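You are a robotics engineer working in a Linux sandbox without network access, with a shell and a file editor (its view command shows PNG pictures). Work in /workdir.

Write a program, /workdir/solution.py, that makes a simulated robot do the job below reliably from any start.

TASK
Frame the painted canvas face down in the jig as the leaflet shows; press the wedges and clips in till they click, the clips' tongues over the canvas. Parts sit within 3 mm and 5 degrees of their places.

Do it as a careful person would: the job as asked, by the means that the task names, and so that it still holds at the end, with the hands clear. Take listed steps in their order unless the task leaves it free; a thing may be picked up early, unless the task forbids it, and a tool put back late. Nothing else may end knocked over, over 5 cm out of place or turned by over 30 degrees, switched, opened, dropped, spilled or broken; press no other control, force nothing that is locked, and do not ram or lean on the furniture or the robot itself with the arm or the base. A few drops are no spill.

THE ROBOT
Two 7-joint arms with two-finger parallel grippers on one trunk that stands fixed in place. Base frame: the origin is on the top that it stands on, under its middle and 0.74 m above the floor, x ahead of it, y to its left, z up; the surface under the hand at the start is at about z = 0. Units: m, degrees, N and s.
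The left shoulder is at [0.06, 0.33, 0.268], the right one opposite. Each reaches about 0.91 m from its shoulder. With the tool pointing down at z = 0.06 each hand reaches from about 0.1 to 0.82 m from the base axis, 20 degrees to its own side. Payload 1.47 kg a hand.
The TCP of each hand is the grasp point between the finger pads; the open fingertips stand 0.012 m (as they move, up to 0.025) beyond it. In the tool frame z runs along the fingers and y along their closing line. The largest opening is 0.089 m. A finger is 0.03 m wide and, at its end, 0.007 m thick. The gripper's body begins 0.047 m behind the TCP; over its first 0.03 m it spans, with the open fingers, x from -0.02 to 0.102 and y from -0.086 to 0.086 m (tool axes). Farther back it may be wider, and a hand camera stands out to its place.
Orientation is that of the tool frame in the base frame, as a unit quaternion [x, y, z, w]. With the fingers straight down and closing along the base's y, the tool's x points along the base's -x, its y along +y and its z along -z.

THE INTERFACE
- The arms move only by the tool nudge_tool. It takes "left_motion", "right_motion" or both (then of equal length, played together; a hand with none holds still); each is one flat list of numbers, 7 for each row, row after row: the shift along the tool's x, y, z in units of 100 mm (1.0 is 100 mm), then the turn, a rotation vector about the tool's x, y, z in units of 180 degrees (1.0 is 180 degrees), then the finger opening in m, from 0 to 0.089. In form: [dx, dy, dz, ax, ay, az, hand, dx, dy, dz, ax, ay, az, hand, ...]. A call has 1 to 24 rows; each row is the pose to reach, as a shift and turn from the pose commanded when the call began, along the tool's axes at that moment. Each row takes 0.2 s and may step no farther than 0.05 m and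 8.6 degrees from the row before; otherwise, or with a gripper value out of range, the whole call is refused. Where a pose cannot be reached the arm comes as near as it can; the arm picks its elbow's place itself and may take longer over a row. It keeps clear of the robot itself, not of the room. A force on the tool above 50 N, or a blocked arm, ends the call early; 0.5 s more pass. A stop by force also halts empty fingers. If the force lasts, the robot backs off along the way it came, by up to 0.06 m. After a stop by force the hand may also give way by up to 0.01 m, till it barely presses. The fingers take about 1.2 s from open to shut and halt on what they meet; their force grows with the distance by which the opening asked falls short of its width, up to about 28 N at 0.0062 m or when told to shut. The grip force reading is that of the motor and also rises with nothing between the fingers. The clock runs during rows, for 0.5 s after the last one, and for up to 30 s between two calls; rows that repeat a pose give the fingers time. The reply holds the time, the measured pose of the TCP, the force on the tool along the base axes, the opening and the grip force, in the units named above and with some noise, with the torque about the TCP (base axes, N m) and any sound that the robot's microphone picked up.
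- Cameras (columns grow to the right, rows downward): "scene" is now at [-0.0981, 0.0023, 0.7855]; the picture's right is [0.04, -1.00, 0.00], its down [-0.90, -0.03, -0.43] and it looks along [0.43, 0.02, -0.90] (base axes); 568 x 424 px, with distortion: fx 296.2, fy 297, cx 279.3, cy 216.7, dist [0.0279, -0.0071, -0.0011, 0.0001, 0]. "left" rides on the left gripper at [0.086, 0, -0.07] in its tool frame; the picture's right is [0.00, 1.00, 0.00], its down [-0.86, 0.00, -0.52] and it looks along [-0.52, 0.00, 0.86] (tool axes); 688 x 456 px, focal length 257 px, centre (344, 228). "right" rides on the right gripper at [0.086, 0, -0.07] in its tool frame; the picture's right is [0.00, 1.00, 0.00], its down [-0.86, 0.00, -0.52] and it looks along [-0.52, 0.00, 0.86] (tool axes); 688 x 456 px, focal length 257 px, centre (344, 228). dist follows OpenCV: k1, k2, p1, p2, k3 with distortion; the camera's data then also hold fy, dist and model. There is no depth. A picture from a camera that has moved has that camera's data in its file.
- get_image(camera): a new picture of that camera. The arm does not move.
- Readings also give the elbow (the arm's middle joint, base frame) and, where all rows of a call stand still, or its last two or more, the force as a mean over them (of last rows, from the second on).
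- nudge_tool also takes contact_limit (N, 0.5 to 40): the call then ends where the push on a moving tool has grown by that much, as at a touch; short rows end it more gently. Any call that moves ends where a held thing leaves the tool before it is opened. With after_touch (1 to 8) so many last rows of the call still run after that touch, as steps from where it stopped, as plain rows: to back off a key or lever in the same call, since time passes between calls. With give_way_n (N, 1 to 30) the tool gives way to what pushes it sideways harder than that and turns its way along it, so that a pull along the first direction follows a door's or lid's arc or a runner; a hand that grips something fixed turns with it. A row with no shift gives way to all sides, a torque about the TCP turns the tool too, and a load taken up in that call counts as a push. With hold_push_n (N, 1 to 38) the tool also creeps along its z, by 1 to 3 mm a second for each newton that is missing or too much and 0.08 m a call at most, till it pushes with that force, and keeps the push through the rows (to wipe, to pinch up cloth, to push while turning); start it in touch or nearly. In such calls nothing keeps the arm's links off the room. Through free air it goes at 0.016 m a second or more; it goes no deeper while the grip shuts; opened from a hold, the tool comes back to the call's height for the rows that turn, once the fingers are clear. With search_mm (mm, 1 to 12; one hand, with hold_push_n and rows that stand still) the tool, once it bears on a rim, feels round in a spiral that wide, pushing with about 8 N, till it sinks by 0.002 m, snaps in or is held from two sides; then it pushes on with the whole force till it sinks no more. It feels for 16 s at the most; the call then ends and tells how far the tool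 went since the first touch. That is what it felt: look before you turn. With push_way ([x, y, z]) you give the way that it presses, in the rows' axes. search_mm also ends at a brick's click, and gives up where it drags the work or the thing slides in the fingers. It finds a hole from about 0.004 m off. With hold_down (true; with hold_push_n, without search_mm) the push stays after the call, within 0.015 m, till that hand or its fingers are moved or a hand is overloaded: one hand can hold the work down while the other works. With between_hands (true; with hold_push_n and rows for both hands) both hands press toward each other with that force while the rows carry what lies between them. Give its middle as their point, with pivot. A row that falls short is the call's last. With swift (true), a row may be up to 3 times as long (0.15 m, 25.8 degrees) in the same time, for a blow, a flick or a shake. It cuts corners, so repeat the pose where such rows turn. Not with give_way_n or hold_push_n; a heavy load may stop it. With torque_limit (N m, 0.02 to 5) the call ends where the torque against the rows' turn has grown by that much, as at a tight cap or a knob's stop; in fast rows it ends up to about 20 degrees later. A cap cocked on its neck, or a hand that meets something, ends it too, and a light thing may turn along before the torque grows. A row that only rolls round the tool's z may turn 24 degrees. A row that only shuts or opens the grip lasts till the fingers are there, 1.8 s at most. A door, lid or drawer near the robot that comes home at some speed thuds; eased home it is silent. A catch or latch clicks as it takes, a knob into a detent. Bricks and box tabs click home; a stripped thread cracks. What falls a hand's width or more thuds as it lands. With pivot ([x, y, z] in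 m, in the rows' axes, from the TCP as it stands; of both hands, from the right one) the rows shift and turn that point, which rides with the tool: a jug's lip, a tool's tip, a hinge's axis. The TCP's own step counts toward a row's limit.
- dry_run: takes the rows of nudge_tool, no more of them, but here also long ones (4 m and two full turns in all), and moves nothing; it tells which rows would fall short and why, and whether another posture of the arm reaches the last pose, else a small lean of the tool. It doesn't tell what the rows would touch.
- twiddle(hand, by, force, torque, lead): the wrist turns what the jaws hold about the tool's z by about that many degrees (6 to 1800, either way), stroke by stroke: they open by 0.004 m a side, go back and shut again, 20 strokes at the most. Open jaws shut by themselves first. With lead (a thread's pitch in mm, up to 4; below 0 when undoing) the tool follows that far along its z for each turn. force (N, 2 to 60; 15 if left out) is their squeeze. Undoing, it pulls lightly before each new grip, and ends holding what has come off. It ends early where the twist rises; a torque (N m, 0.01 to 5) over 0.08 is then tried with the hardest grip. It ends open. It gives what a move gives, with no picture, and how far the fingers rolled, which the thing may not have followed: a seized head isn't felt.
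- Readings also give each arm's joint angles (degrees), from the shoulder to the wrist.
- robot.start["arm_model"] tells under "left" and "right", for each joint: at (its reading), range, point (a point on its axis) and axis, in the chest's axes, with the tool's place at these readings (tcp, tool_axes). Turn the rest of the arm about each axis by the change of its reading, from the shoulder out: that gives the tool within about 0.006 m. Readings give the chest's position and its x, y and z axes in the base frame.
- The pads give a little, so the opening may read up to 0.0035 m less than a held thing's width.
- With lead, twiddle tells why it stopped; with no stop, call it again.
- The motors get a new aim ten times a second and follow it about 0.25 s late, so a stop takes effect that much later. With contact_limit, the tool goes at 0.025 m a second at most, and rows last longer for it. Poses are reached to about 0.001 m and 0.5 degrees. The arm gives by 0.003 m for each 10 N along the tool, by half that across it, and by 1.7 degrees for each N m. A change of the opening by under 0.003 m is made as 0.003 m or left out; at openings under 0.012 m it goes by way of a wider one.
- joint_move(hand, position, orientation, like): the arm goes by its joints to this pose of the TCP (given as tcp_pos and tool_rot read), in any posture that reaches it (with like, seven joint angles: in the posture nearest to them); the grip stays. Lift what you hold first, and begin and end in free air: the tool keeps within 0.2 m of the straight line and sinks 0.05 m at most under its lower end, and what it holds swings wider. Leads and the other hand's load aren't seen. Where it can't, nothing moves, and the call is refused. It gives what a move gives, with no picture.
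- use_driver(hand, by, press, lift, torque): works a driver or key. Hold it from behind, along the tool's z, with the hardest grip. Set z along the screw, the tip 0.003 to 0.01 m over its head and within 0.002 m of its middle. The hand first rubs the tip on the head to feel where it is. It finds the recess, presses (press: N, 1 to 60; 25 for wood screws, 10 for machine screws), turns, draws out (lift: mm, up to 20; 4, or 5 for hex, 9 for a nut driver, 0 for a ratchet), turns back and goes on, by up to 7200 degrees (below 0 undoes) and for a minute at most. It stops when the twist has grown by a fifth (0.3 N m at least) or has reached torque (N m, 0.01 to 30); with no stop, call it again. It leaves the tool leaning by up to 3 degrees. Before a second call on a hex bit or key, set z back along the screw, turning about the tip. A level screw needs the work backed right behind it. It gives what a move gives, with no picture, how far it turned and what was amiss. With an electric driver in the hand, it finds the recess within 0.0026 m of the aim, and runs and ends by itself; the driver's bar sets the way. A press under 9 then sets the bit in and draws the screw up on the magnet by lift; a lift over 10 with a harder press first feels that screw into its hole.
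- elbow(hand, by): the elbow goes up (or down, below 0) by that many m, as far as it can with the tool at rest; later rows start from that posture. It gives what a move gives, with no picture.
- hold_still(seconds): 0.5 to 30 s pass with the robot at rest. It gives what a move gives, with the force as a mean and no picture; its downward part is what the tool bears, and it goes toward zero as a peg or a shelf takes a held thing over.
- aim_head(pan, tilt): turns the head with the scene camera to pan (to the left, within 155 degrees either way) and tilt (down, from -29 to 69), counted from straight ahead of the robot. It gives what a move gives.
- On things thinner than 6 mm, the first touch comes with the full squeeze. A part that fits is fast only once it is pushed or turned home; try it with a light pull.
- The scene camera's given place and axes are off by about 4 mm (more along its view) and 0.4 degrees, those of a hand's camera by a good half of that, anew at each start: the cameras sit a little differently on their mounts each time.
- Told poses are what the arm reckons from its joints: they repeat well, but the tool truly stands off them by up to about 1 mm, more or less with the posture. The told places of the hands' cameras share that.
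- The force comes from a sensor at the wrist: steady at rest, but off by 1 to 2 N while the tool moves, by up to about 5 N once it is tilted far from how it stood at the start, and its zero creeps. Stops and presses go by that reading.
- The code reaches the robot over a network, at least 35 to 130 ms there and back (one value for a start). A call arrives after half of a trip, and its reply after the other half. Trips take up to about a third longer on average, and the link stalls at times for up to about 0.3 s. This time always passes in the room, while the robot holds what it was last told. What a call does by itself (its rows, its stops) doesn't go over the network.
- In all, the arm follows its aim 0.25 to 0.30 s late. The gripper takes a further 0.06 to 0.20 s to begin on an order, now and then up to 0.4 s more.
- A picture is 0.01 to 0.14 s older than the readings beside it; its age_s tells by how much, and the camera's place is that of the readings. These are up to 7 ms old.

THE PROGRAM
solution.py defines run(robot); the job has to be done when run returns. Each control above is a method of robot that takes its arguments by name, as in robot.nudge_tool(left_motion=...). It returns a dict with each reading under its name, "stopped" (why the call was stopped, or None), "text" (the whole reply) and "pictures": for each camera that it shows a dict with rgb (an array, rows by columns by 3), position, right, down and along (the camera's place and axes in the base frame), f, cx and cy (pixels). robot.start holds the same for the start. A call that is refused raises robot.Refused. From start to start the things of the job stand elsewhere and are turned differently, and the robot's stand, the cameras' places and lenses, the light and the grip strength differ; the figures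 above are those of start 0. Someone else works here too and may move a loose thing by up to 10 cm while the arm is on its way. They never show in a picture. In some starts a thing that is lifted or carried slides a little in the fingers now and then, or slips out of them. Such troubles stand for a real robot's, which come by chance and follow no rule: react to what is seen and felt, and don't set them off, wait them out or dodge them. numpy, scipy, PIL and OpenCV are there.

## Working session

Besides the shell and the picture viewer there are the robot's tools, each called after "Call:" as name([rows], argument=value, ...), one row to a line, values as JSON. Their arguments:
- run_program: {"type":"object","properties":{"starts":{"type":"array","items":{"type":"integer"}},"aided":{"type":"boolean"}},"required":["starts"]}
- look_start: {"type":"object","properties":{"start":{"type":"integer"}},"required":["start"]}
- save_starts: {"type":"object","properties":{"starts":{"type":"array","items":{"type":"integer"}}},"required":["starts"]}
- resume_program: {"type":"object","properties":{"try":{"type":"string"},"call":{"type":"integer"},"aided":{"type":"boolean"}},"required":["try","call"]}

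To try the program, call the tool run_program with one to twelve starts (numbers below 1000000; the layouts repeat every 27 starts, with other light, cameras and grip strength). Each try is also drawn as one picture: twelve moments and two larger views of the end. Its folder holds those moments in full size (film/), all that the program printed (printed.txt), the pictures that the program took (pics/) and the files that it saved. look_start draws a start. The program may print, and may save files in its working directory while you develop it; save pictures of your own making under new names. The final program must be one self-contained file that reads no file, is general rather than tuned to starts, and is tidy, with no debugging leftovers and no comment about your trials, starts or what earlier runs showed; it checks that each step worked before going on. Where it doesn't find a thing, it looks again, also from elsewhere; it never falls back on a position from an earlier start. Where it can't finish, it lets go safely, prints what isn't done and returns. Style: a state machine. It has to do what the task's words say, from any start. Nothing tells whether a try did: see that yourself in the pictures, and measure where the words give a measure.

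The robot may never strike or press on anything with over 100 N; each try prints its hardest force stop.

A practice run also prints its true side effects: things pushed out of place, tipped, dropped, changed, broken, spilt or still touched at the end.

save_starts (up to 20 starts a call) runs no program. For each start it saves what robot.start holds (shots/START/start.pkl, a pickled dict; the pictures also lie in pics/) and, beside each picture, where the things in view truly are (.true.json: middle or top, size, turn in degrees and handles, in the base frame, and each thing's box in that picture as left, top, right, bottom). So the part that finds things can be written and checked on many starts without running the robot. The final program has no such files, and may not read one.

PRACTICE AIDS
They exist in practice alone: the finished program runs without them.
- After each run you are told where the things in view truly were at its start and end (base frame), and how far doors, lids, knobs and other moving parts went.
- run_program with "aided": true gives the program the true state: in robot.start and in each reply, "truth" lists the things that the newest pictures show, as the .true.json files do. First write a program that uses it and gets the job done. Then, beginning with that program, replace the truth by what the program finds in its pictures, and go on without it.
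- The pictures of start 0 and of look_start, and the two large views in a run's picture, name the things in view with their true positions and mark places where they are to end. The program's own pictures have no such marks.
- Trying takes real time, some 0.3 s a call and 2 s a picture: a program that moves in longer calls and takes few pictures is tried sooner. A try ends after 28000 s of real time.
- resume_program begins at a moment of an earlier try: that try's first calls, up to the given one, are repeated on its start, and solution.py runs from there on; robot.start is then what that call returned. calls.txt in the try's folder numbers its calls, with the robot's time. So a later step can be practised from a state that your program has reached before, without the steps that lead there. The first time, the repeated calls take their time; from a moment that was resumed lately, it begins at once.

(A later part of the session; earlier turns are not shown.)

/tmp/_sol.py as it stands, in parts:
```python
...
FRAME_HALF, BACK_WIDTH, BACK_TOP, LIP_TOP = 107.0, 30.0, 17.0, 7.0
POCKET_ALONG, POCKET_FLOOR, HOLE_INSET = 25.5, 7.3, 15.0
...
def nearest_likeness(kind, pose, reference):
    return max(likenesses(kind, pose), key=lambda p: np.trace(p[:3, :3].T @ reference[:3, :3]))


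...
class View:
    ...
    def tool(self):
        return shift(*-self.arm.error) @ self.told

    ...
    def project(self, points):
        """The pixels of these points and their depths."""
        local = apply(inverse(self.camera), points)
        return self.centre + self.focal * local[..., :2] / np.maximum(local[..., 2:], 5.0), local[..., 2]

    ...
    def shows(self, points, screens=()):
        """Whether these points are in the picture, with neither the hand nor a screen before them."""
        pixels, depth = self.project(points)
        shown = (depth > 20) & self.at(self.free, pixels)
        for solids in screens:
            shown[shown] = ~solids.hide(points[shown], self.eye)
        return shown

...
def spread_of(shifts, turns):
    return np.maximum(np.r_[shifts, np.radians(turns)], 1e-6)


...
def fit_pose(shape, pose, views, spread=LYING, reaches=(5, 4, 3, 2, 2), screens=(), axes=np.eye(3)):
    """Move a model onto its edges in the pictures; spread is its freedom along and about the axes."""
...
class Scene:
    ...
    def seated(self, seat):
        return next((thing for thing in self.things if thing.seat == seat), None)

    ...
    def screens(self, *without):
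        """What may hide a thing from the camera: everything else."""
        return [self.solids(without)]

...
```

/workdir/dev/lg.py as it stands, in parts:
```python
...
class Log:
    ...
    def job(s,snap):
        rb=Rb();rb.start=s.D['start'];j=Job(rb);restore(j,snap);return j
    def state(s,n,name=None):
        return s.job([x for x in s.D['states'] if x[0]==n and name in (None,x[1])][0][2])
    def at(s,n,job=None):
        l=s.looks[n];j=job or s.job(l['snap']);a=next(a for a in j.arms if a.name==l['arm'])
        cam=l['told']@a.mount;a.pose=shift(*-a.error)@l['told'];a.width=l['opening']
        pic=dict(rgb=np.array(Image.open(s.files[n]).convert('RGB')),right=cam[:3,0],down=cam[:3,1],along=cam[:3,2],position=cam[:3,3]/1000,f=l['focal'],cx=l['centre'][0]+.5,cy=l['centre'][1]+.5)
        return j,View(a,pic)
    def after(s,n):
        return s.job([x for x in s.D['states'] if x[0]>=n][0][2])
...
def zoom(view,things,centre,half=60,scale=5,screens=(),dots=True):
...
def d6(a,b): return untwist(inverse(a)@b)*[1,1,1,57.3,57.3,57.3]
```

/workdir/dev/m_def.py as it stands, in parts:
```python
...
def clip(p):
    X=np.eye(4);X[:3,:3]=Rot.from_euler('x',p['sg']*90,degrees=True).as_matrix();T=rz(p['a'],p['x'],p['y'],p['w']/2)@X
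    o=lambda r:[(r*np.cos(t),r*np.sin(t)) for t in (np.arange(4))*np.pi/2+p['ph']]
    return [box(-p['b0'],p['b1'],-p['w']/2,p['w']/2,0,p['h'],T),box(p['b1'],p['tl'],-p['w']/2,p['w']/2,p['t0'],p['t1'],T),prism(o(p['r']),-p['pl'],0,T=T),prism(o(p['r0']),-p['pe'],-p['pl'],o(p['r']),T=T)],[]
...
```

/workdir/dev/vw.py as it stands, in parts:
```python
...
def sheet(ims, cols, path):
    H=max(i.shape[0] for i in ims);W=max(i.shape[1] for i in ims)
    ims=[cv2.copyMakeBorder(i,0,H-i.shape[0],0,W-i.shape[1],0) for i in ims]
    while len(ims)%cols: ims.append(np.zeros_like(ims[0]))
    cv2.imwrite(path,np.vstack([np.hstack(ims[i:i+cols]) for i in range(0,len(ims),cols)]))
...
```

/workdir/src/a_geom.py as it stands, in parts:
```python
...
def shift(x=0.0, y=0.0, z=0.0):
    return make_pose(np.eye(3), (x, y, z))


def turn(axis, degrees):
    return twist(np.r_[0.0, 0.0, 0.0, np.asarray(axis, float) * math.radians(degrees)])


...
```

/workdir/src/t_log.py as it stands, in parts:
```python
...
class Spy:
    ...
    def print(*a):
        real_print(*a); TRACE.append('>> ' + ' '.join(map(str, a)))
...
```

Call:
resume_program(try="010_start1", call=158, aided=true)

```text
start 1: the program ran to its end; ended at 437 s after 153 calls; force stops 0; side effects: none; picture: runs/013_start1/film.png
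truly, at the start (base frame, m): frame molding middle [0.212, 0.088, 0.009], turned 0.0 degrees; frame molding middle [0.409, 0.188, 0.009], turned 179.0 degrees; frame molding middle [0.276, -0.286, 0.009], turned 3.0 degrees; frame molding middle [0.346, -0.353, 0.009], turned 0.0 degrees; painted canvas middle [0.24, -0.494, 0.013], turned -83.0 degrees; corner wedge middle [0.192, 0.263, 0.008], turned 98.0 degrees; canvas clip middle [0.336, 0.426, 0.008], turned 147.0 degrees; corner wedge middle [0.378, 0.133, 0.008], turned -77.0 degrees; canvas clip middle [0.347, 0.252, 0.008], turned 7.0 degrees; corner wedge middle [0.385, 0.06, 0.008], turned -54.0 degrees; canvas clip middle [0.562, 0.207, 0.008], turned 125.0 degrees; corner wedge middle [0.514, 0.249, 0.008], turned 14.0 degrees; canvas clip middle [0.268, 0.259, 0.008], turned 9.0 degrees; clip block middle [0.35, 0.32, 0.007], turned -90.0 degrees; framing leaflet middle [0.618, -0.095, 0.133], turned -90.0 degrees
truly, at the end (base frame, m): frame molding middle [0.216, -0.1, 0.021], turned -90.0 degrees; frame molding middle [0.304, -0.011, 0.021], turned -180.0 degrees; frame molding middle [0.305, -0.188, 0.021], turned 0.0 degrees; frame molding middle [0.394, -0.099, 0.021], turned 90.0 degrees; painted canvas middle [0.24, -0.494, 0.013], turned -83.0 degrees; corner wedge middle [0.392, -0.012, 0.034], turned 122.0 degrees; canvas clip middle [0.336, 0.426, 0.008], turned 147.0 degrees; corner wedge middle [0.378, 0.133, 0.008], turned -77.0 degrees; canvas clip middle [0.347, 0.252, 0.008], turned 7.0 degrees; corner wedge middle [0.385, 0.06, 0.008], turned -54.0 degrees; canvas clip middle [0.562, 0.207, 0.008], turned 125.0 degrees; corner wedge middle [0.342, -0.133, 0.02], turned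 -31.0 degrees; canvas clip middle [0.268, 0.259, 0.008], turned 9.0 degrees; framing leaflet middle [0.618, -0.095, 0.133], turned -90.0 degrees; felt pad middle [0.24, -0.494, 0.002], turned -83.0 degrees
wedge foot on plate 0.39
moulding top 0 0.62 0.52
moulding top 12 0.77 0.67
moulding top 22 0.72 0.72
moulding top 36 0.62 0.82
plate 0.42 0.22
calls 311 looks 27 cpu 2 troubles 0
```

```bash
cd /workdir/dev; cat > t11.py <<'E'
from lg import *
L=Log('013');j=L.job(L.D['states'][-1][2]);T=j.target;print('target',T[:3,3],'held',j.held[:3,3],d6(L.state(158).held,j.held))
L0=Log('010');k=L0.after(159);print('010 target',k.target[:3,3],k.held[:3,3],d6(L0.state(158).held,k.held))
print([(t.seat,t.pose[:3,3]) for t in j.scene.things if t.kind=='moulding'])
ns=list(L.looks)[1:];ims=[]
w=j.move.thing;ms=[j.scene.seated(('moulding',i)) for i in (0,1)]
for n,(dx,dy,p0,p1,g,F) in zip(ns,j.rec):
    _,v=L.at(n,j);w.pose=v.tool@j.held
    for m in ms: m.pose=fit_pose(m.shape,shift(z=12.3-m.pose[2,3])@m.pose,[v],spread_of((1,1,0),(0,0,.6)),(4,3,2,2),j.scene.screens(m))
    inset=POCKET_ALONG/2**.5
    A=ms[0].pose@shift(FRAME_HALF-inset,inset,POCKET_FLOOR)@turn(Z,45);B=ms[1].pose@shift(inset-FRAME_HALF,inset,POCKET_FLOOR)@turn(Z,-45)
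    A=nearest_likeness('wedge',A,T);B=nearest_likeness('wedge',B,T)
    W=p0@j.held;W1=p1@j.held;wf=fit_pose(w.shape,w.pose,[v],spread_of((1,1,0),(0,0,0)),axes=T[:3,:3])
    print(n,'cmd %.1f %.1f'%(dx,dy),'pre',d6(T,W)[:2].round(1),'post',d6(T,W1)[:2].round(1),'A',d6(A,W)[[0,1,5]].round(1),'B',d6(B,W)[[0,1,5]].round(1),'fit',d6(w.pose,wf)[:2].round(1),'g %.1f'%g,F[:2])
    if len(ims)<8: ims+=[zoom(v,[w]+ms,w.middle-8*Z,40,6,dots=False),zoom(v,[w]+ms,w.middle-8*Z,40,6,j.scene.screens())]
sheet(ims,4,'/workdir/pics/m1.png')
E
python3 t11.py
```

```text
target [ 395.02 -189.46   19.12] held [ 0.78 -0.12 32.64] [-0.97  0.02 -0.28 -0.15  1.6   0.01]
010 target [ 395.05 -189.2    19.25] [ 0.23 -0.14 32.62] [-0.42 -0.01 -0.26  0.    4.81  0.01]
[(('moulding', 3), array([ 198.26, -100.3 ,   11.44])), (('moulding', 2), array([305.59,   6.33,  11.71])), (('moulding', 0), array([ 306.24, -208.18,   11.78])), (('moulding', 1), array([412.91, -99.7 ,  11.87]))]
162 cmd -0.6 1.4 pre [-0.8  1.5] post [-0.9  1.1] A [ 0.3  1.9 -0. ] B [0.2 1.2 0.1] fit [-0.1  0.1] g 10.0 [-0.2  0.1]
166 cmd -1.7 1.4 pre [-2.   1.4] post [-1.7  1. ] A [-1.4  0.1 -0.4] B [-1.1  1.   0.1] fit [-0.5 -0. ] g 7.7 [ 0.  -0.1]
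170 cmd -1.2 0.1 pre [-1.2 -0.4] post [-1.5 -0.8] A [ 0.1 -1.7 -0.2] B [-0.2 -1.5  0.4] fit [-0.2  0.1] g 10.2 [-0.2  0.2]
174 cmd 0.4 0.0 pre [ 0.3 -0.3] post [ 0.2 -0.8] A [ 1.5 -1.8 -0.2] B [ 1.1 -1.7  0.4] fit [-0.1  0.1] g 10.4 [0.4 0. ]
178 cmd -0.4 -0.9 pre [-0.4 -1.9] post [-0.6 -2.5] A [ 1.  -3.  -0.2] B [ 0.5 -3.   0.4] fit [-0.2  0.1] g 10.1 [0.  0.3]
182 cmd 0.2 0.3 pre [ 0.1 -0.5] post [ 0.  -0.8] A [ 1.5 -1.7 -0.2] B [ 1.1 -1.7  0.4] fit [-0.1 -0. ] g 10.4 [-0.3  0. ]
186 cmd -1.1 1.0 pre [-1.5 -0.1] post [-1.5 -0.3] A [ 0.2 -1.6 -0.2] B [-0.  -1.1  0.4] fit [-1.8  0.1] g 10.3 [0.  0.5]
190 cmd -1.2 0.1 pre [-1.5  1. ] post [-1.3  0.4] A [ 0.  -0.4 -0.2] B [-0.3 -0.1  0.4] fit [-1.8  0.3] g 6.2 [ 0.2 -0.3]
194 cmd -1.8 0.0 pre [-2.2  0.3] post [-2.  0.] A [-1.1 -0.9 -0.2] B [-1.  -0.8  0.4] fit [-0.5  0.1] g 9.3 [-0.1  0.4]
198 cmd -1.5 -0.3 pre [-2.  -0.1] post [-2.5 -0.3] A [-1.  -1.  -0.2] B [-0.8 -0.7  0.3] fit [-1.3  0.2] g 9.8 [ 0.3 -0.6]
202 cmd 0.2 -0.3 pre [-0.6 -0.4] post [-0.8 -0.3] A [ 0.5 -0.8 -0.1] B [ 0.6 -1.   0.3] fit [-0.2  0.1] g 8.3 [-0.2  0.2]
206 cmd -0.6 1.5 pre [-2.4  1.5] post [0.1 1.3] A [-1.4  1.5 -0. ] B [-1.5  1.6  0.1] fit [-0.5  0.1] g 6.2 [ 0.1 -0.1]
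210 cmd 0.9 0.8 pre [2.3 0.6] post [1.7 0.2] A [ 2.3 -1.2 -0.6] B [ 2.9 -0.1  0.3] fit [-0.1 -0. ] g 10.2 [-0.1  0.1]
214 cmd -0.5 -0.3 pre [-0.  -0.1] post [-0.3 -0.2] A [-0.  -1.9 -0.5] B [ 0.3 -1.1  0.3] fit [-0.2  0.1] g 10.2 [-0.3 -0.1]
218 cmd -1.7 1.4 pre [-1.6  2. ] post [-1.8  1.4] A [-1.4 -0.  -0.5] B [-1.3  0.9  0.3] fit [-0.3  0. ] g 7.9 [-0.1  0.1]
222 cmd -0.5 -0.7 pre [-0.1 -0.4] post [-0.1 -0.8] A [ 1.  -1.9 -0.4] B [ 0.8 -1.4  0.4] fit [-0.1  0. ] g 10.2 [-0.1 -0.2]
226 cmd -0.2 0.9 pre [0.4 0.9] post [0.  0.9] A [ 1.2 -0.5 -0.4] B [ 1.  -0.1  0.4] fit [-0.2  0.1] g 6.0 [-0.2  0.2]
230 cmd -0.2 1.3 pre [0.1 1.4] post [-0.1  1. ] A [ 0.3 -0.5 -0.6] B [0.1 0.1 0.2] fit [-0.1  0.2] g 6.0 [0. 0.]
234 cmd -2.1 0.3 pre [-1.7  0.4] post [-1.9 -0.1] A [-1.5 -1.7 -0.6] B [-1.6 -1.1  0.3] fit [-0.2  0.1] g 10.3 [-0.3 -0.4]
238 cmd -0.7 -0.8 pre [ 0.1 -0.9] post [-0.2 -1.4] A [ 0.3 -2.9 -0.6] B [ 0.2 -2.3  0.3] fit [-0.1  0. ] g 10.3 [ 0.1 -0.2]
242 cmd -0.1 1.1 pre [0.5 1.1] post [0.2 0.7] A [ 0.6 -0.8 -0.6] B [ 0.9 -0.   0.3] fit [-0.2  0. ] g 6.2 [-0.1 -0.2]
246 cmd -0.3 -0.3 pre [ 0.6 -0.6] post [ 0.5 -1. ] A [ 0.5 -2.  -0.6] B [ 0.5 -1.6  0.2] fit [-0.1  0.1] g 10.5 [-0.1 -0.1]
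250 cmd 0.5 0.3 pre [1.6 0.2] post [ 1.4 -0.2] A [ 1.6 -1.5 -0.6] B [ 1.7 -0.8  0.2] fit [-0.1  0. ] g 10.3 [-0.4  0. ]
254 cmd -0.6 0.9 pre [-0.1  0.8] post [0.7 0.8] A [ 0.1 -1.2 -0.6] B [-0.2 -0.7  0.2] fit [-1.8  0.6] g 5.2 [ 0.1 -0.3]
258 cmd -1.7 1.0 pre [-0.6  1.1] post [-1.   0.9] A [-1.4 -0.7 -0.5] B [-1.7 -0.4  0.2] fit [-0.3  0.1] g 7.5 [-0.1  0. ]
262 cmd -0.0 1.0 pre [1.1 0.9] post [0.5 0.3] A [ 1.7 -0.2 -0.4] B [1.4 0.2 0.3] fit [-0.1  0.1] g 8.4 [-0.8  0.2]
```

View /workdir/pics/m1.png

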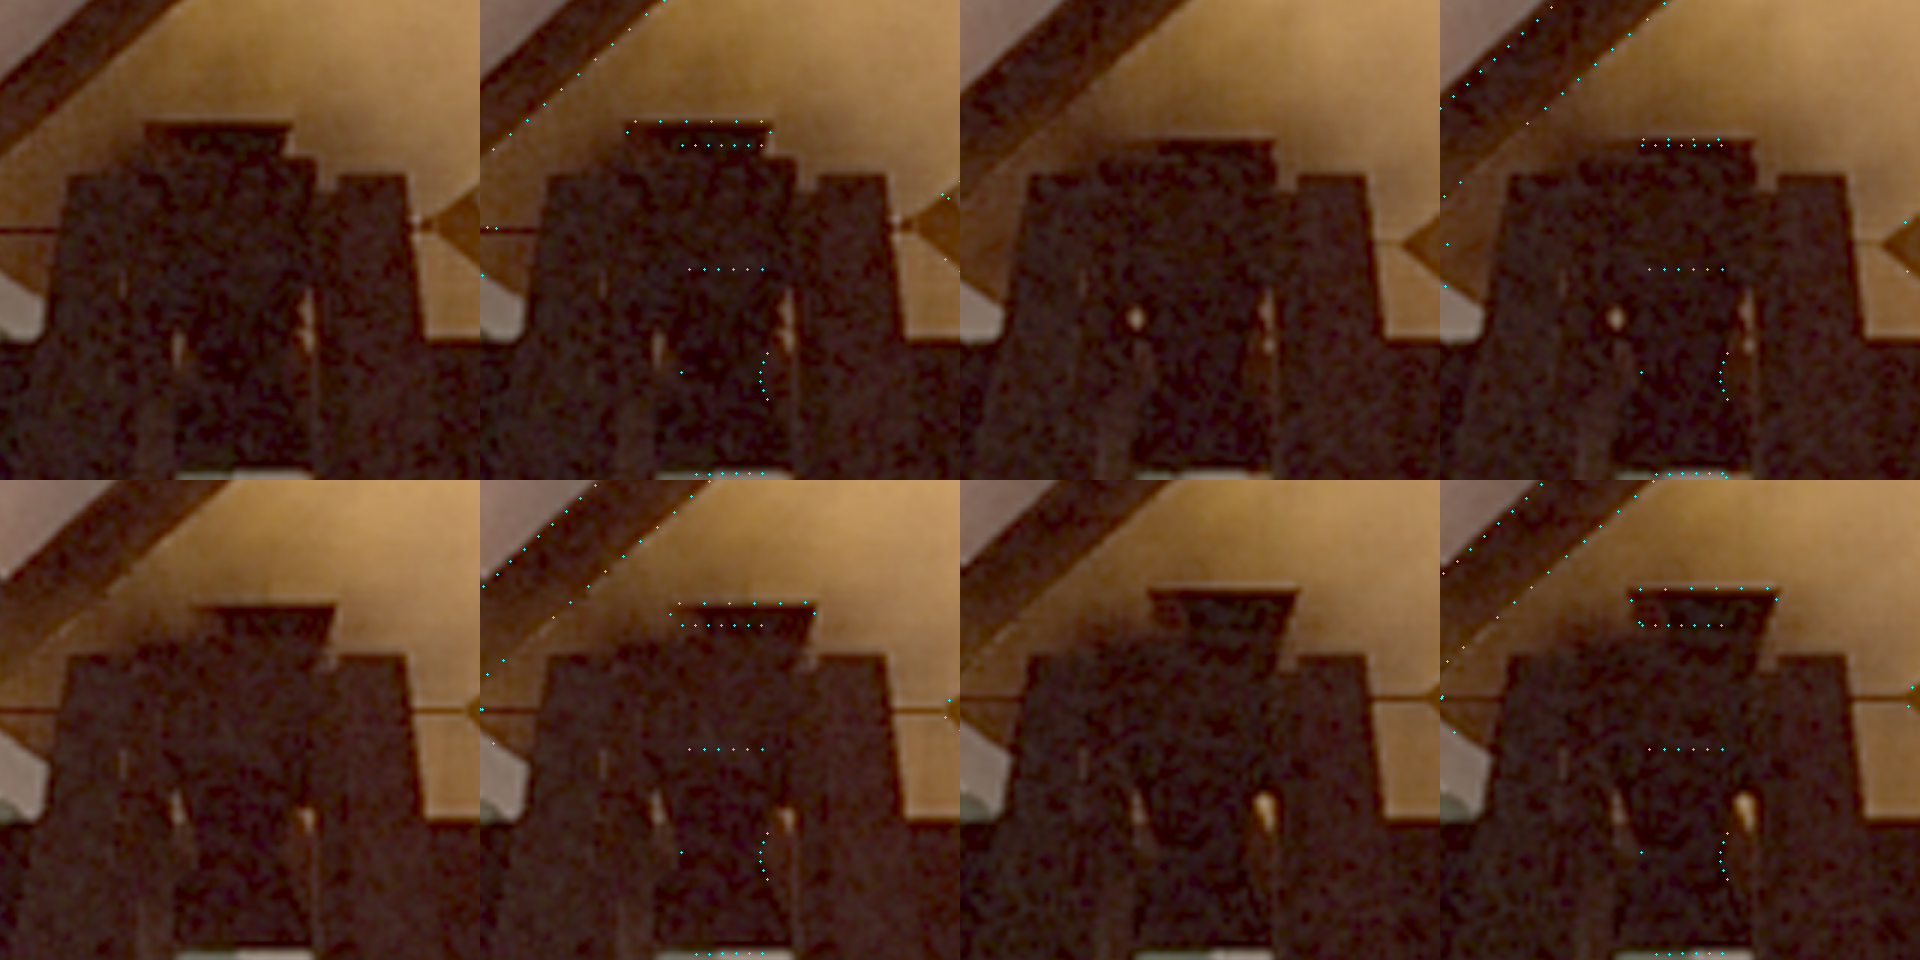

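```bash
cd /workdir/dev; cat > t12.py <<'E'
from lg import *
L=Log('010');ims=[]
def z2(v,c,half,scale):
    im=zoom(v,[],c,half,scale,dots=False).astype(float);lo,hi=np.percentile(im,1),np.percentile(im,80)
    return (255*np.clip((im-lo)/(hi-lo),0,1)).astype(np.uint8)
j,v=L.at(126);ims.append(z2(v,L.after(126).move.thing.middle,30,8))
for n in (119,152):
    j,v=L.at(n);ims.append(z2(v,L.after(n).move.thing.middle,30,8))
j,v=L.at(147);ims.append(z2(v,np.array([385,60,7]),30,8));ims.append(z2(v,np.array([392,-13,36]),60,4))
# wedges seen near in other views
c=[]
for n in L.looks:
    if n>115: break
    j,v=L.at(n)
    for p in ((192,263),(378,133),(385,60),(514,249)):
        p=np.r_[p,7.];
        if v.shows(p[None])[0]: c.append((v.project(p)[1],n,p))
for d,n,p in sorted(c,key=lambda x:x[0])[:3]:
    j,v=L.at(n);print(d,n,p);ims.append(z2(v,p,40,6))
sheet(ims,4,'/workdir/pics/m1.png')
E
python3 t12.py
```

```text
113.66651624495427 50 [514. 249.   7.]
135.09693349688922 63 [385.  60.   7.]
136.22096242596842 56 [385.  60.   7.]
```

View /workdir/pics/m1.png

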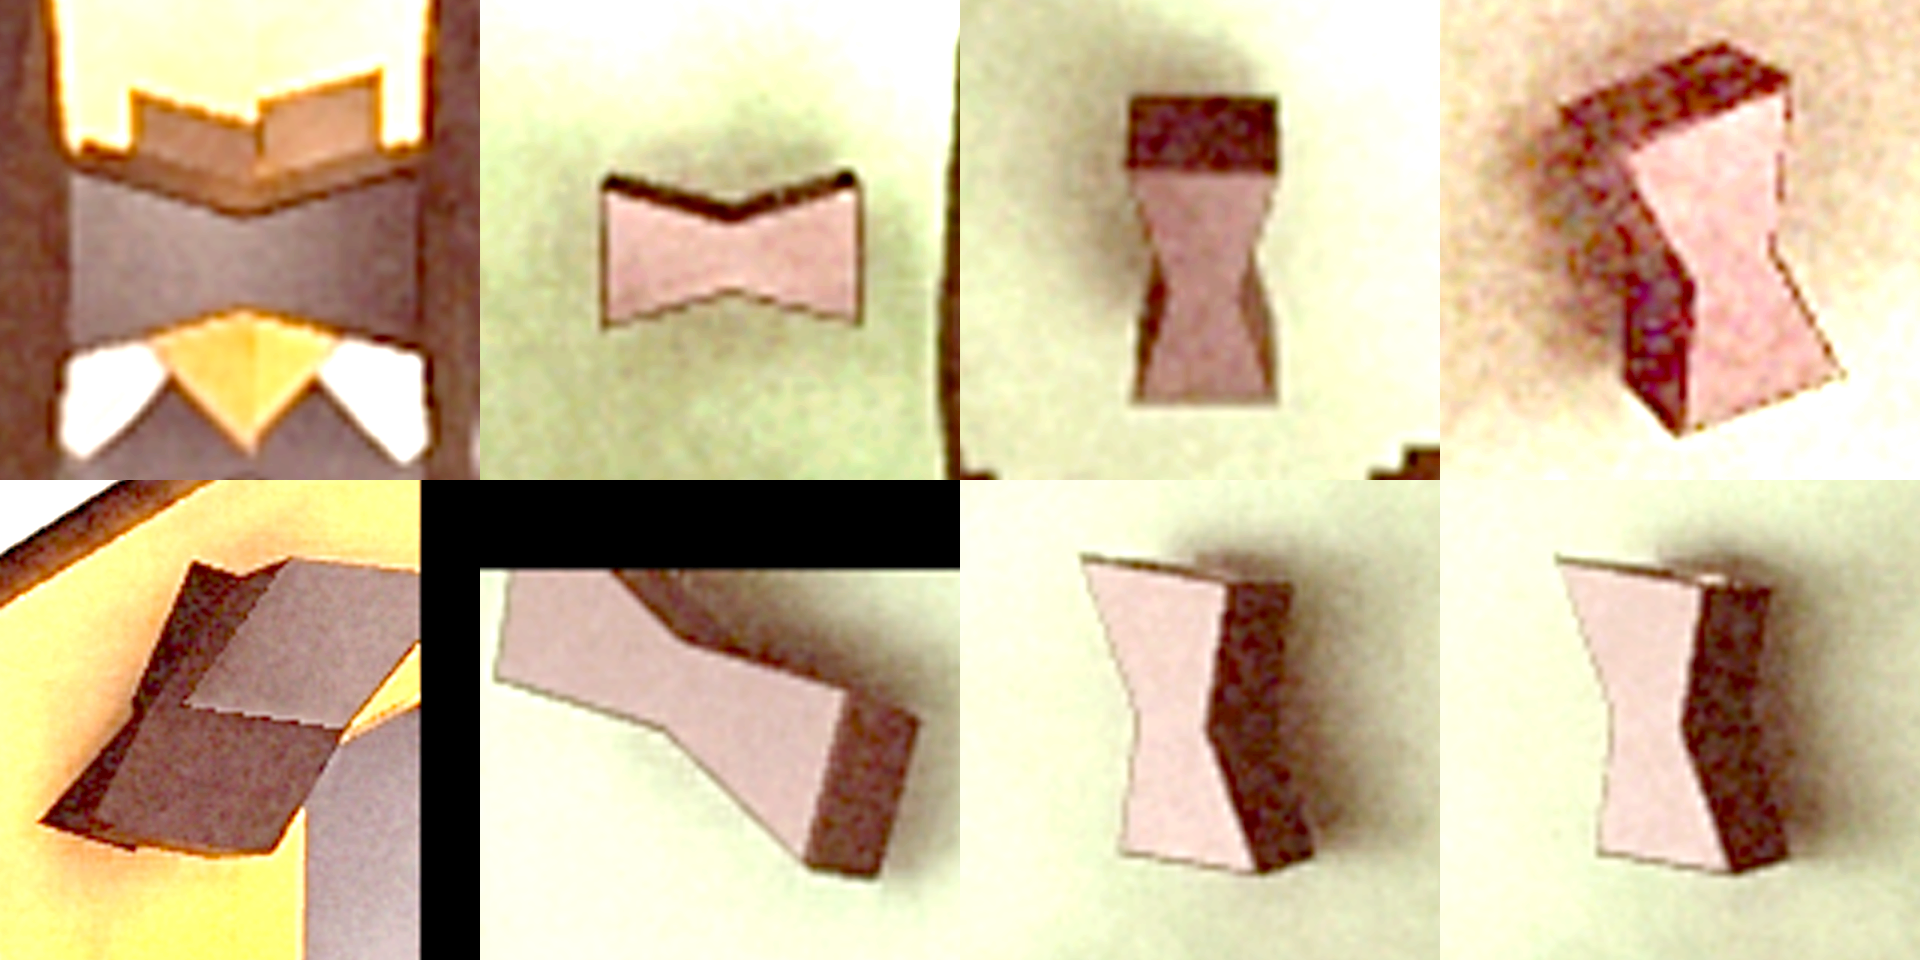

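```bash
cd /workdir; wc -l src/*.py dev/*.py; cat src/a_geom.py src/b_shapes.py
```

```text
   204 src/a_geom.py
   132 src/b_shapes.py
   221 src/c_vision.py
   140 src/d_arm.py
   370 src/e_scene.py
   290 src/f_plan.py
   258 src/g_job.py
     5 src/h_run.py
    81 src/t_log.py
    37 src/t_survey.py
    28 src/t_x.py
    26 src/t_y.py
     5 dev/S.py
    38 dev/base0.py
     8 dev/build.py
     6 dev/ed.py
    18 dev/expl.py
    32 dev/kin0.py
    32 dev/lg.py
    17 dev/m2.py
    40 dev/m3.py
    55 dev/m_all.py
    30 dev/m_def.py
    13 dev/m_jig.py
    12 dev/m_o.py
    87 dev/meas.py
    38 dev/p1.py
     9 dev/t1.py
    19 dev/t10.py
    16 dev/t11.py
    20 dev/t12.py
    10 dev/t2.py
    19 dev/t3.py
     9 dev/t4.py
    14 dev/t5.py
    14 dev/t6.py
     5 dev/t7.py
     7 dev/t8.py
    15 dev/t9.py
    54 dev/tr.py
    15 dev/vw.py
  2449 total
"""Frame the painted canvas face down in the jig: mouldings, wedges, canvas, clips.

Lengths are in mm, angles in degrees unless noted, and poses are 4x4 matrices in the base frame.
Everything is found with the two hand cameras, by fitting the edges of solid models to their
pictures. The job itself is the state machine in the class Job, at the end of the file.
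"""
import heapq
import itertools
import math
from dataclasses import dataclass

import cv2
import numpy as np
from numpy.lib.stride_tricks import sliding_window_view
from scipy.spatial import ConvexHull
from scipy.spatial.transform import Rotation

X, Y, Z = np.eye(3)


class Trouble(Exception):
    """A step did not go as planned; the job lets go, looks again and tries anew."""


# ------------------------------------------------------------------ rigid motions

def make_pose(rotation, position):
    pose = np.eye(4)
    pose[:3, :3], pose[:3, 3] = rotation, position
    return pose


def shift(x=0.0, y=0.0, z=0.0):
    return make_pose(np.eye(3), (x, y, z))


def turn(axis, degrees):
    return twist(np.r_[0.0, 0.0, 0.0, np.asarray(axis, float) * math.radians(degrees)])


def twist(six):
    """The pose given by a shift and a rotation vector in radians."""
    return make_pose(cv2.Rodrigues(np.array(six[3:], float))[0], six[:3])


def untwist(pose):
    return np.r_[pose[:3, 3], Rotation.from_matrix(pose[:3, :3]).as_rotvec()]


def inverse(pose):
    return make_pose(pose[:3, :3].T, -pose[:3, :3].T @ pose[:3, 3])


def apply(pose, points):
    return np.asarray(points, float) @ pose[:3, :3].T + pose[:3, 3]


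def apply_many(poses, points):
    return points @ poses[:, :3, :3].transpose(0, 2, 1) + poses[:, None, :3, 3]


def unit(vectors):
    return vectors / np.maximum(np.linalg.norm(vectors, axis=-1, keepdims=True), 1e-12)


def align(source, target):
    """The shortest turn that takes one unit vector to another."""
    axis = np.cross(source, target)
    if np.linalg.norm(axis) < 1e-9:
        axis = np.cross(source, Y if abs(source[1]) < 0.9 else X)
    return turn(unit(axis), math.degrees(math.acos(np.clip(source @ target, -1.0, 1.0))))


def mean_pose(poses):
    """The mean of poses that lie close together."""
    return poses[0] @ twist(np.mean([untwist(inverse(poses[0]) @ pose) for pose in poses], axis=0))


def apart(first, second):
    """The distance and the angle between two poses."""
    gap = untwist(inverse(first) @ second)
    return np.linalg.norm(gap[:3]), math.degrees(np.linalg.norm(gap[3:]))


# ------------------------------------------------------------------ convex solids

def prism(outline, bottom, top, top_outline=None):
    top_outline = outline if top_outline is None else top_outline
    return np.array([(*p, bottom) for p in outline] + [(*p, top) for p in top_outline], float)


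def box(*ranges):
    """Every combination of the given coordinates."""
    return np.stack(np.meshgrid(*ranges, indexing='ij'), axis=-1).reshape(-1, len(ranges)).astype(float)


def circle(radius, x=0.0, y=0.0, sides=12):
    angles = (np.arange(sides) + 0.5) * 2 * np.pi / sides
    return np.c_[x + radius * np.cos(angles), y + radius * np.sin(angles)]


def loop(outline, z):
    """The segments of a closed level line."""
    corners = np.c_[np.asarray(outline, float), np.full(len(outline), z)]
    return list(zip(corners, np.roll(corners, -1, axis=0)))


class Solids:
    """Convex solids, kept as one list of bounding planes and the place where each solid begins."""

    def __init__(self, faces):
        self.faces = list(faces)
        self.planes = np.concatenate(self.faces)
        self.starts = np.cumsum([0] + [len(planes) for planes in self.faces[:-1]])

    @classmethod
    def around(cls, corner_sets):
        return cls(np.unique(ConvexHull(c).equations.round(6) + 0.0, axis=0) for c in corner_sets)

    @classmethod
    def joined(cls, groups):
        return cls(planes for group in groups for planes in group.faces)

    def moved(self, pose):
        back = inverse(pose)
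        return Solids(planes @ back for planes in self.faces)

    def distance(self, points):
        """A lower bound for each point's distance from the solids, negative inside them."""
        heights = self.planes[:, :3] @ points.reshape(-1, 3).T + self.planes[:, 3:]
        return np.maximum.reduceat(heights, self.starts).min(axis=0).reshape(points.shape[:-1])

    def hide(self, points, eye, skin=0.03):
        """Whether a solid, shrunk by skin, lies between each point and the eye."""
        depth = -(self.planes[:, :3] @ points.T + self.planes[:, 3:] + skin)
        slope = self.planes[:, :3] @ (eye - points).T
        share = depth / np.where(np.abs(slope) < 1e-9, 1e-9, slope)
        enter = np.maximum.reduceat(np.where(slope <= -1e-9, share, 0.0), self.starts)
        leave = np.minimum.reduceat(np.where(slope > -1e-9, share, 1.0), self.starts)
        return (np.minimum(leave, 1.0) > np.maximum(enter, 0.0)).any(axis=0)


class Shape:
    """A union of convex solids with sample points along its edges and over its faces."""

    def __init__(self, corner_sets, step, lines=(), coarse=None):
        self.corner_sets = [np.asarray(corners, float) for corners in corner_sets]
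        self.corners = np.concatenate(self.corner_sets)
        self.middle = (self.corners.min(axis=0) + self.corners.max(axis=0)) / 2
        self.radius = np.linalg.norm(self.corners - self.middle, axis=1).max()
        self.solids = Solids.around(self.corner_sets)
        self.coarse = self.solids if coarse is None else Solids.around(coarse)
        hulls = [ConvexHull(corners) for corners in self.corner_sets]
        self._sample_edges(hulls, lines, step)
        self._sample_faces(hulls, 1.5 * step)

    def edges_seen(self, eye, every=1):
        """The edge points that an eye sees, and which of them lie where the surface turns away."""
        facing = (self.sides[:, ::every] * (eye - self.points[::every])).sum(axis=2) > 0
        outline = facing[0] != facing[1]
        seen = outline | ~self.rounded[::every]
        seen[seen] = ~self.solids.hide(self.points[::every][seen], eye)
        return np.flatnonzero(seen) * every, outline[seen]

    def _sample_edges(self, hulls, lines, step):
        edges = [(a, b, np.zeros(3), np.zeros(3)) for a, b in lines]
        for hull in hulls:
            normals = hull.equations[:, :3]
            for i, neighbours in enumerate(hull.neighbors):
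                for j in neighbours:
                    if j > i and normals[i] @ normals[j] < 0.9999:
                        a, b = hull.points[np.intersect1d(hull.simplices[i], hull.simplices[j])]
                        edges.append((a, b, normals[i], normals[j]))
        rows = []
        for a, b, first, second in edges:
            length = np.linalg.norm(b - a)
            count = max(int(length / step), int(length > 0.7))
            rows += [(a + (b - a) * (k + 0.5) / count, (b - a) / length, first, second)
                     for k in range(count)]
        points, tangents, first, second = np.array(rows).transpose(1, 0, 2)
        # Where solids only join, exactly half or all of a small ring around the edge is inside.
        u = unit(np.cross(tangents, (0.31, 0.53, 0.79)))
        v = np.cross(tangents, u)
        ring = np.array([points + 0.1 * (c * u + s * v) for c, s in circle(1.0, sides=36)])
        inside = (self.solids.distance(ring) < 0).sum(axis=0)
        real = ((np.abs(inside - 18) > 1) & (inside < 35)) | ~first.any(axis=1)
        self.points, self.tangents = points[real], tangents[real]
        self.sides = np.stack([first[real], second[real]])
        self.rounded = (self.sides[0] * self.sides[1]).sum(axis=1) > 0.8

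    def _sample_faces(self, hulls, step):
        random = np.random.default_rng(0)
        points, normals = [], []
        for hull in hulls:
            for triangle, plane in zip(hull.points[hull.simplices], hull.equations):
                area = np.linalg.norm(np.cross(*(triangle[1:] - triangle[0]))) / 2
                count = int(area / step ** 2 + random.random())
                points.append(random.dirichlet(np.ones(3), count) @ triangle)
                normals.append(np.tile(plane[:3], (count, 1)))
        points, normals = np.concatenate(points), np.concatenate(normals)
        outside = self.solids.distance(points + 0.1 * normals) > 0
        self.skin, self.skin_normals = points[outside], normals[outside]


# ------------------------------------------------------------------ the things of the job

PLATE_TOP, STOP_TOP = 12.0, 19.1
FRAME_HALF, BACK_WIDTH, BACK_TOP, LIP_TOP = 107.0, 30.0, 17.0, 7.0
POCKET_ALONG, POCKET_FLOOR, HOLE_INSET = 25.5, 7.3, 15.0
WEDGE_HEIGHT, PIN_LENGTH, CLIP_TOP = 15.0, 8.0, 12.0
CANVAS_HALF, CANVAS_OPENING, CANVAS_DEPTH, PAD_TOP = 76.0, 42.5, 17.0, 4.0
BLOCK_TOP, BLOCK_HOLES = 14.0, (-77.5, -26.0, 26.0, 77.5)
QUARTERS = [turn(Z, 90 * k) for k in range(4)]


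def jig_shape():
    """A plate with two stops on each side; the origin is under its middle."""
    plate = box((-123.6, 123.6), (-123.6, 123.6), (0, PLATE_TOP))
    section = [(107.4, PLATE_TOP), (120.5, PLATE_TOP), (120.5, STOP_TOP), (109, STOP_TOP), (107.4, 16.3)]
    stops = [apply(quarter, [(x, side * y, z) for x, z in section for y in (50, 99.7)])
             for quarter in QUARTERS for side in (-1, 1)]
    return Shape([plate] + stops, 4.0)


def moulding_shape():
    """Back up and rebate toward +y; the origin is under the middle of the outer edge."""
    def mitred(width):
        return [(s * (FRAME_HALF - y), y) for s in (-1, 1) for y in (0, width)]

    def from_corner(along, deep):
        return np.array([FRAME_HALF - (along + deep) / 2 ** 0.5, (along - deep) / 2 ** 0.5])

    near_neck, far_neck = (from_corner(POCKET_ALONG + s * 3.25, 0) for s in (-1, 1))
    near_end, far_end = (from_corner(POCKET_ALONG + s * 6.2, 11.25) for s in (-1, 1))
    foot, inner, mirror = np.array([near_end[0], 0]), mitred(BACK_WIDTH)[3], np.array([-1, 1])
    tip = np.array([(FRAME_HALF, 0), near_neck, near_end, foot])
    bands = [np.array([foot, near_end, far_end]), np.array([far_end, far_neck, inner])]
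    tops = [tip, tip * mirror] + [np.r_[band, band * mirror] for band in bands]
    lower = [prism(mitred(37), 0, LIP_TOP), prism(mitred(BACK_WIDTH), LIP_TOP, POCKET_FLOOR)]
    return Shape(lower + [prism(top, POCKET_FLOOR, BACK_TOP) for top in tops], 2.0,
                 lines=loop(circle(2.7, 0, HOLE_INSET), BACK_TOP - 1),
                 coarse=[lower[0], prism(mitred(BACK_WIDTH), LIP_TOP, BACK_TOP)])


def wedge_shape():
    """A bow tie along x; the origin is under its waist."""
    halves = [prism([(0, -2.9), (0, 2.9), (s * 10.85, -5.8), (s * 10.85, 5.8)], 0, WEDGE_HEIGHT)
              for s in (-1, 1)]
    return Shape(halves, 1.0, coarse=[np.concatenate(halves)])


def canvas_shape():
    """Face down; the origin is in the middle of the painted face."""
    outer, inner = CANVAS_HALF, CANVAS_OPENING
    bar = prism([(outer, -outer), (outer, outer), (inner, inner), (inner, -inner)], 1.5, CANVAS_DEPTH)
    return Shape([box((-outer, outer), (-outer, outer), (0, 1.5))] + [apply(q, bar) for q in QUARTERS],
                 3.0, lines=loop(circle(50.7 * 2 ** 0.5, sides=4), CANVAS_DEPTH))


def clip_shape():
    """Tongue along +x and pin down; the origin is at the root of the pin."""
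    body, tongue = box((-8, 8), (-8, 8), (0, CLIP_TOP)), box((8, 28), (-8, 8), (7.5, 10.4))
    pin = np.r_[prism(circle(2.3), -6, 0), prism(circle(1.0), -PIN_LENGTH, -6)]
    return Shape([body, tongue, pin], 1.0, coarse=[body, tongue, box((-2, 2), (-2, 2), (-PIN_LENGTH, 0))])


def block_shape():
    """A bar along x with four holes that hold clips upright."""
    holes = [line for x in BLOCK_HOLES for line in loop(circle(3.0, x), BLOCK_TOP - 1)]
    return Shape([box((-100, 100), (-20, 20), (0, BLOCK_TOP))], 3.0, lines=holes)


def leaflet_shape():
    """A board that leans back toward +x on a prop; the origin is in the middle of its foot."""
    board = [(x + thick, y, z) for x, z in ((0, 0), (147, 264)) for y in (-211, 211) for thick in (0, 3)]
    return Shape([board], 10.0, coarse=[board + [(200, y, 0) for y in (-211, 211)]])


SHAPES = {'jig': jig_shape(), 'moulding': moulding_shape(), 'wedge': wedge_shape(),
          'canvas': canvas_shape(), 'clip': clip_shape(), 'block': block_shape(),
          'leaflet': leaflet_shape(), 'pad': Shape([box((-87.5, 87.5), (-87.5, 87.5), (0, PAD_TOP))], 6.0)}
SYMMETRIES = {'jig': QUARTERS, 'canvas': QUARTERS, 'pad': QUARTERS,
              'wedge': QUARTERS[::2], 'block': QUARTERS[::2]}


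def likenesses(kind, pose):
    """All poses in which a thing of this kind looks the same as in the given one."""
    return [pose @ symmetry for symmetry in SYMMETRIES.get(kind, QUARTERS[:1])]


def nearest_likeness(kind, pose, reference):
    return max(likenesses(kind, pose), key=lambda p: np.trace(p[:3, :3].T @ reference[:3, :3]))


# ------------------------------------------------------------------ the hand, in the tool frame

WIDEST, FINGER_HALF, FINGER_THICK, PAD_LENGTH = 89.0, 15.0, 7.3, 37.0


def tip_reach(opening):
    """How far the fingertips stand beyond the TCP; the fingers swing on parallel links."""
    return math.sqrt(55.0 ** 2 - (opening / 2 - 9.0) ** 2) - 30.0


def finger_corners(opening):
    """The tip, pad, knuckle and links of both fingers, each as the corners of a convex solid."""
    gap, tip, wide = opening / 2, tip_reach(opening), (-FINGER_HALF, FINGER_HALF)
    pieces = [box(wide, (gap, gap + FINGER_THICK), (tip - 18, tip)),
              box(wide, (gap, gap + 12), (tip - PAD_LENGTH, tip - 17)),
              box((-12, 12), (gap + 2, gap + 17), (tip - 50, tip - PAD_LENGTH)),
              np.r_[box((-12, 12), (gap + 2, gap + 17), (tip - 48,)),
                    box((-12, 12), (12, 62 + gap / 4), (-53, -70))]]
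    return [piece * (1, side, 1) for piece in pieces for side in (-1, 1)]


def grid_over(corners, step):
    """Points over the faces of the box that holds these corners."""
    low, high = corners.min(axis=0), corners.max(axis=0)
    points = box(*[np.linspace(a, b, int((b - a) / step) + 2) for a, b in zip(low, high)])
    return points[((points == low) | (points == high)).any(axis=1)]


HAND_BODY = np.concatenate([grid_over(box((-20, 102), (-48, 48), (-77, -47)), 25),
                            grid_over(box((-38, 104), (-48, 48), (-150, -77)), 35),
                            grid_over(box((-38, 38), (-66, 66), (-140, -77)), 35)])


def hand_points(opening, step):
    """Points over the whole hand, at most step apart on the fingertips."""
    pieces = finger_corners(opening)
    links = [piece[:4] + share * (piece[4::2] - piece[:4]) for piece in pieces[6:] for share in (0.5, 1)]
    return np.concatenate([grid_over(piece, step) for piece in pieces[:2]]
                          + [grid_over(piece, 2.5 * step) for piece in pieces[2:6]]
                          + pieces[6:] + links + [HAND_BODY])
```

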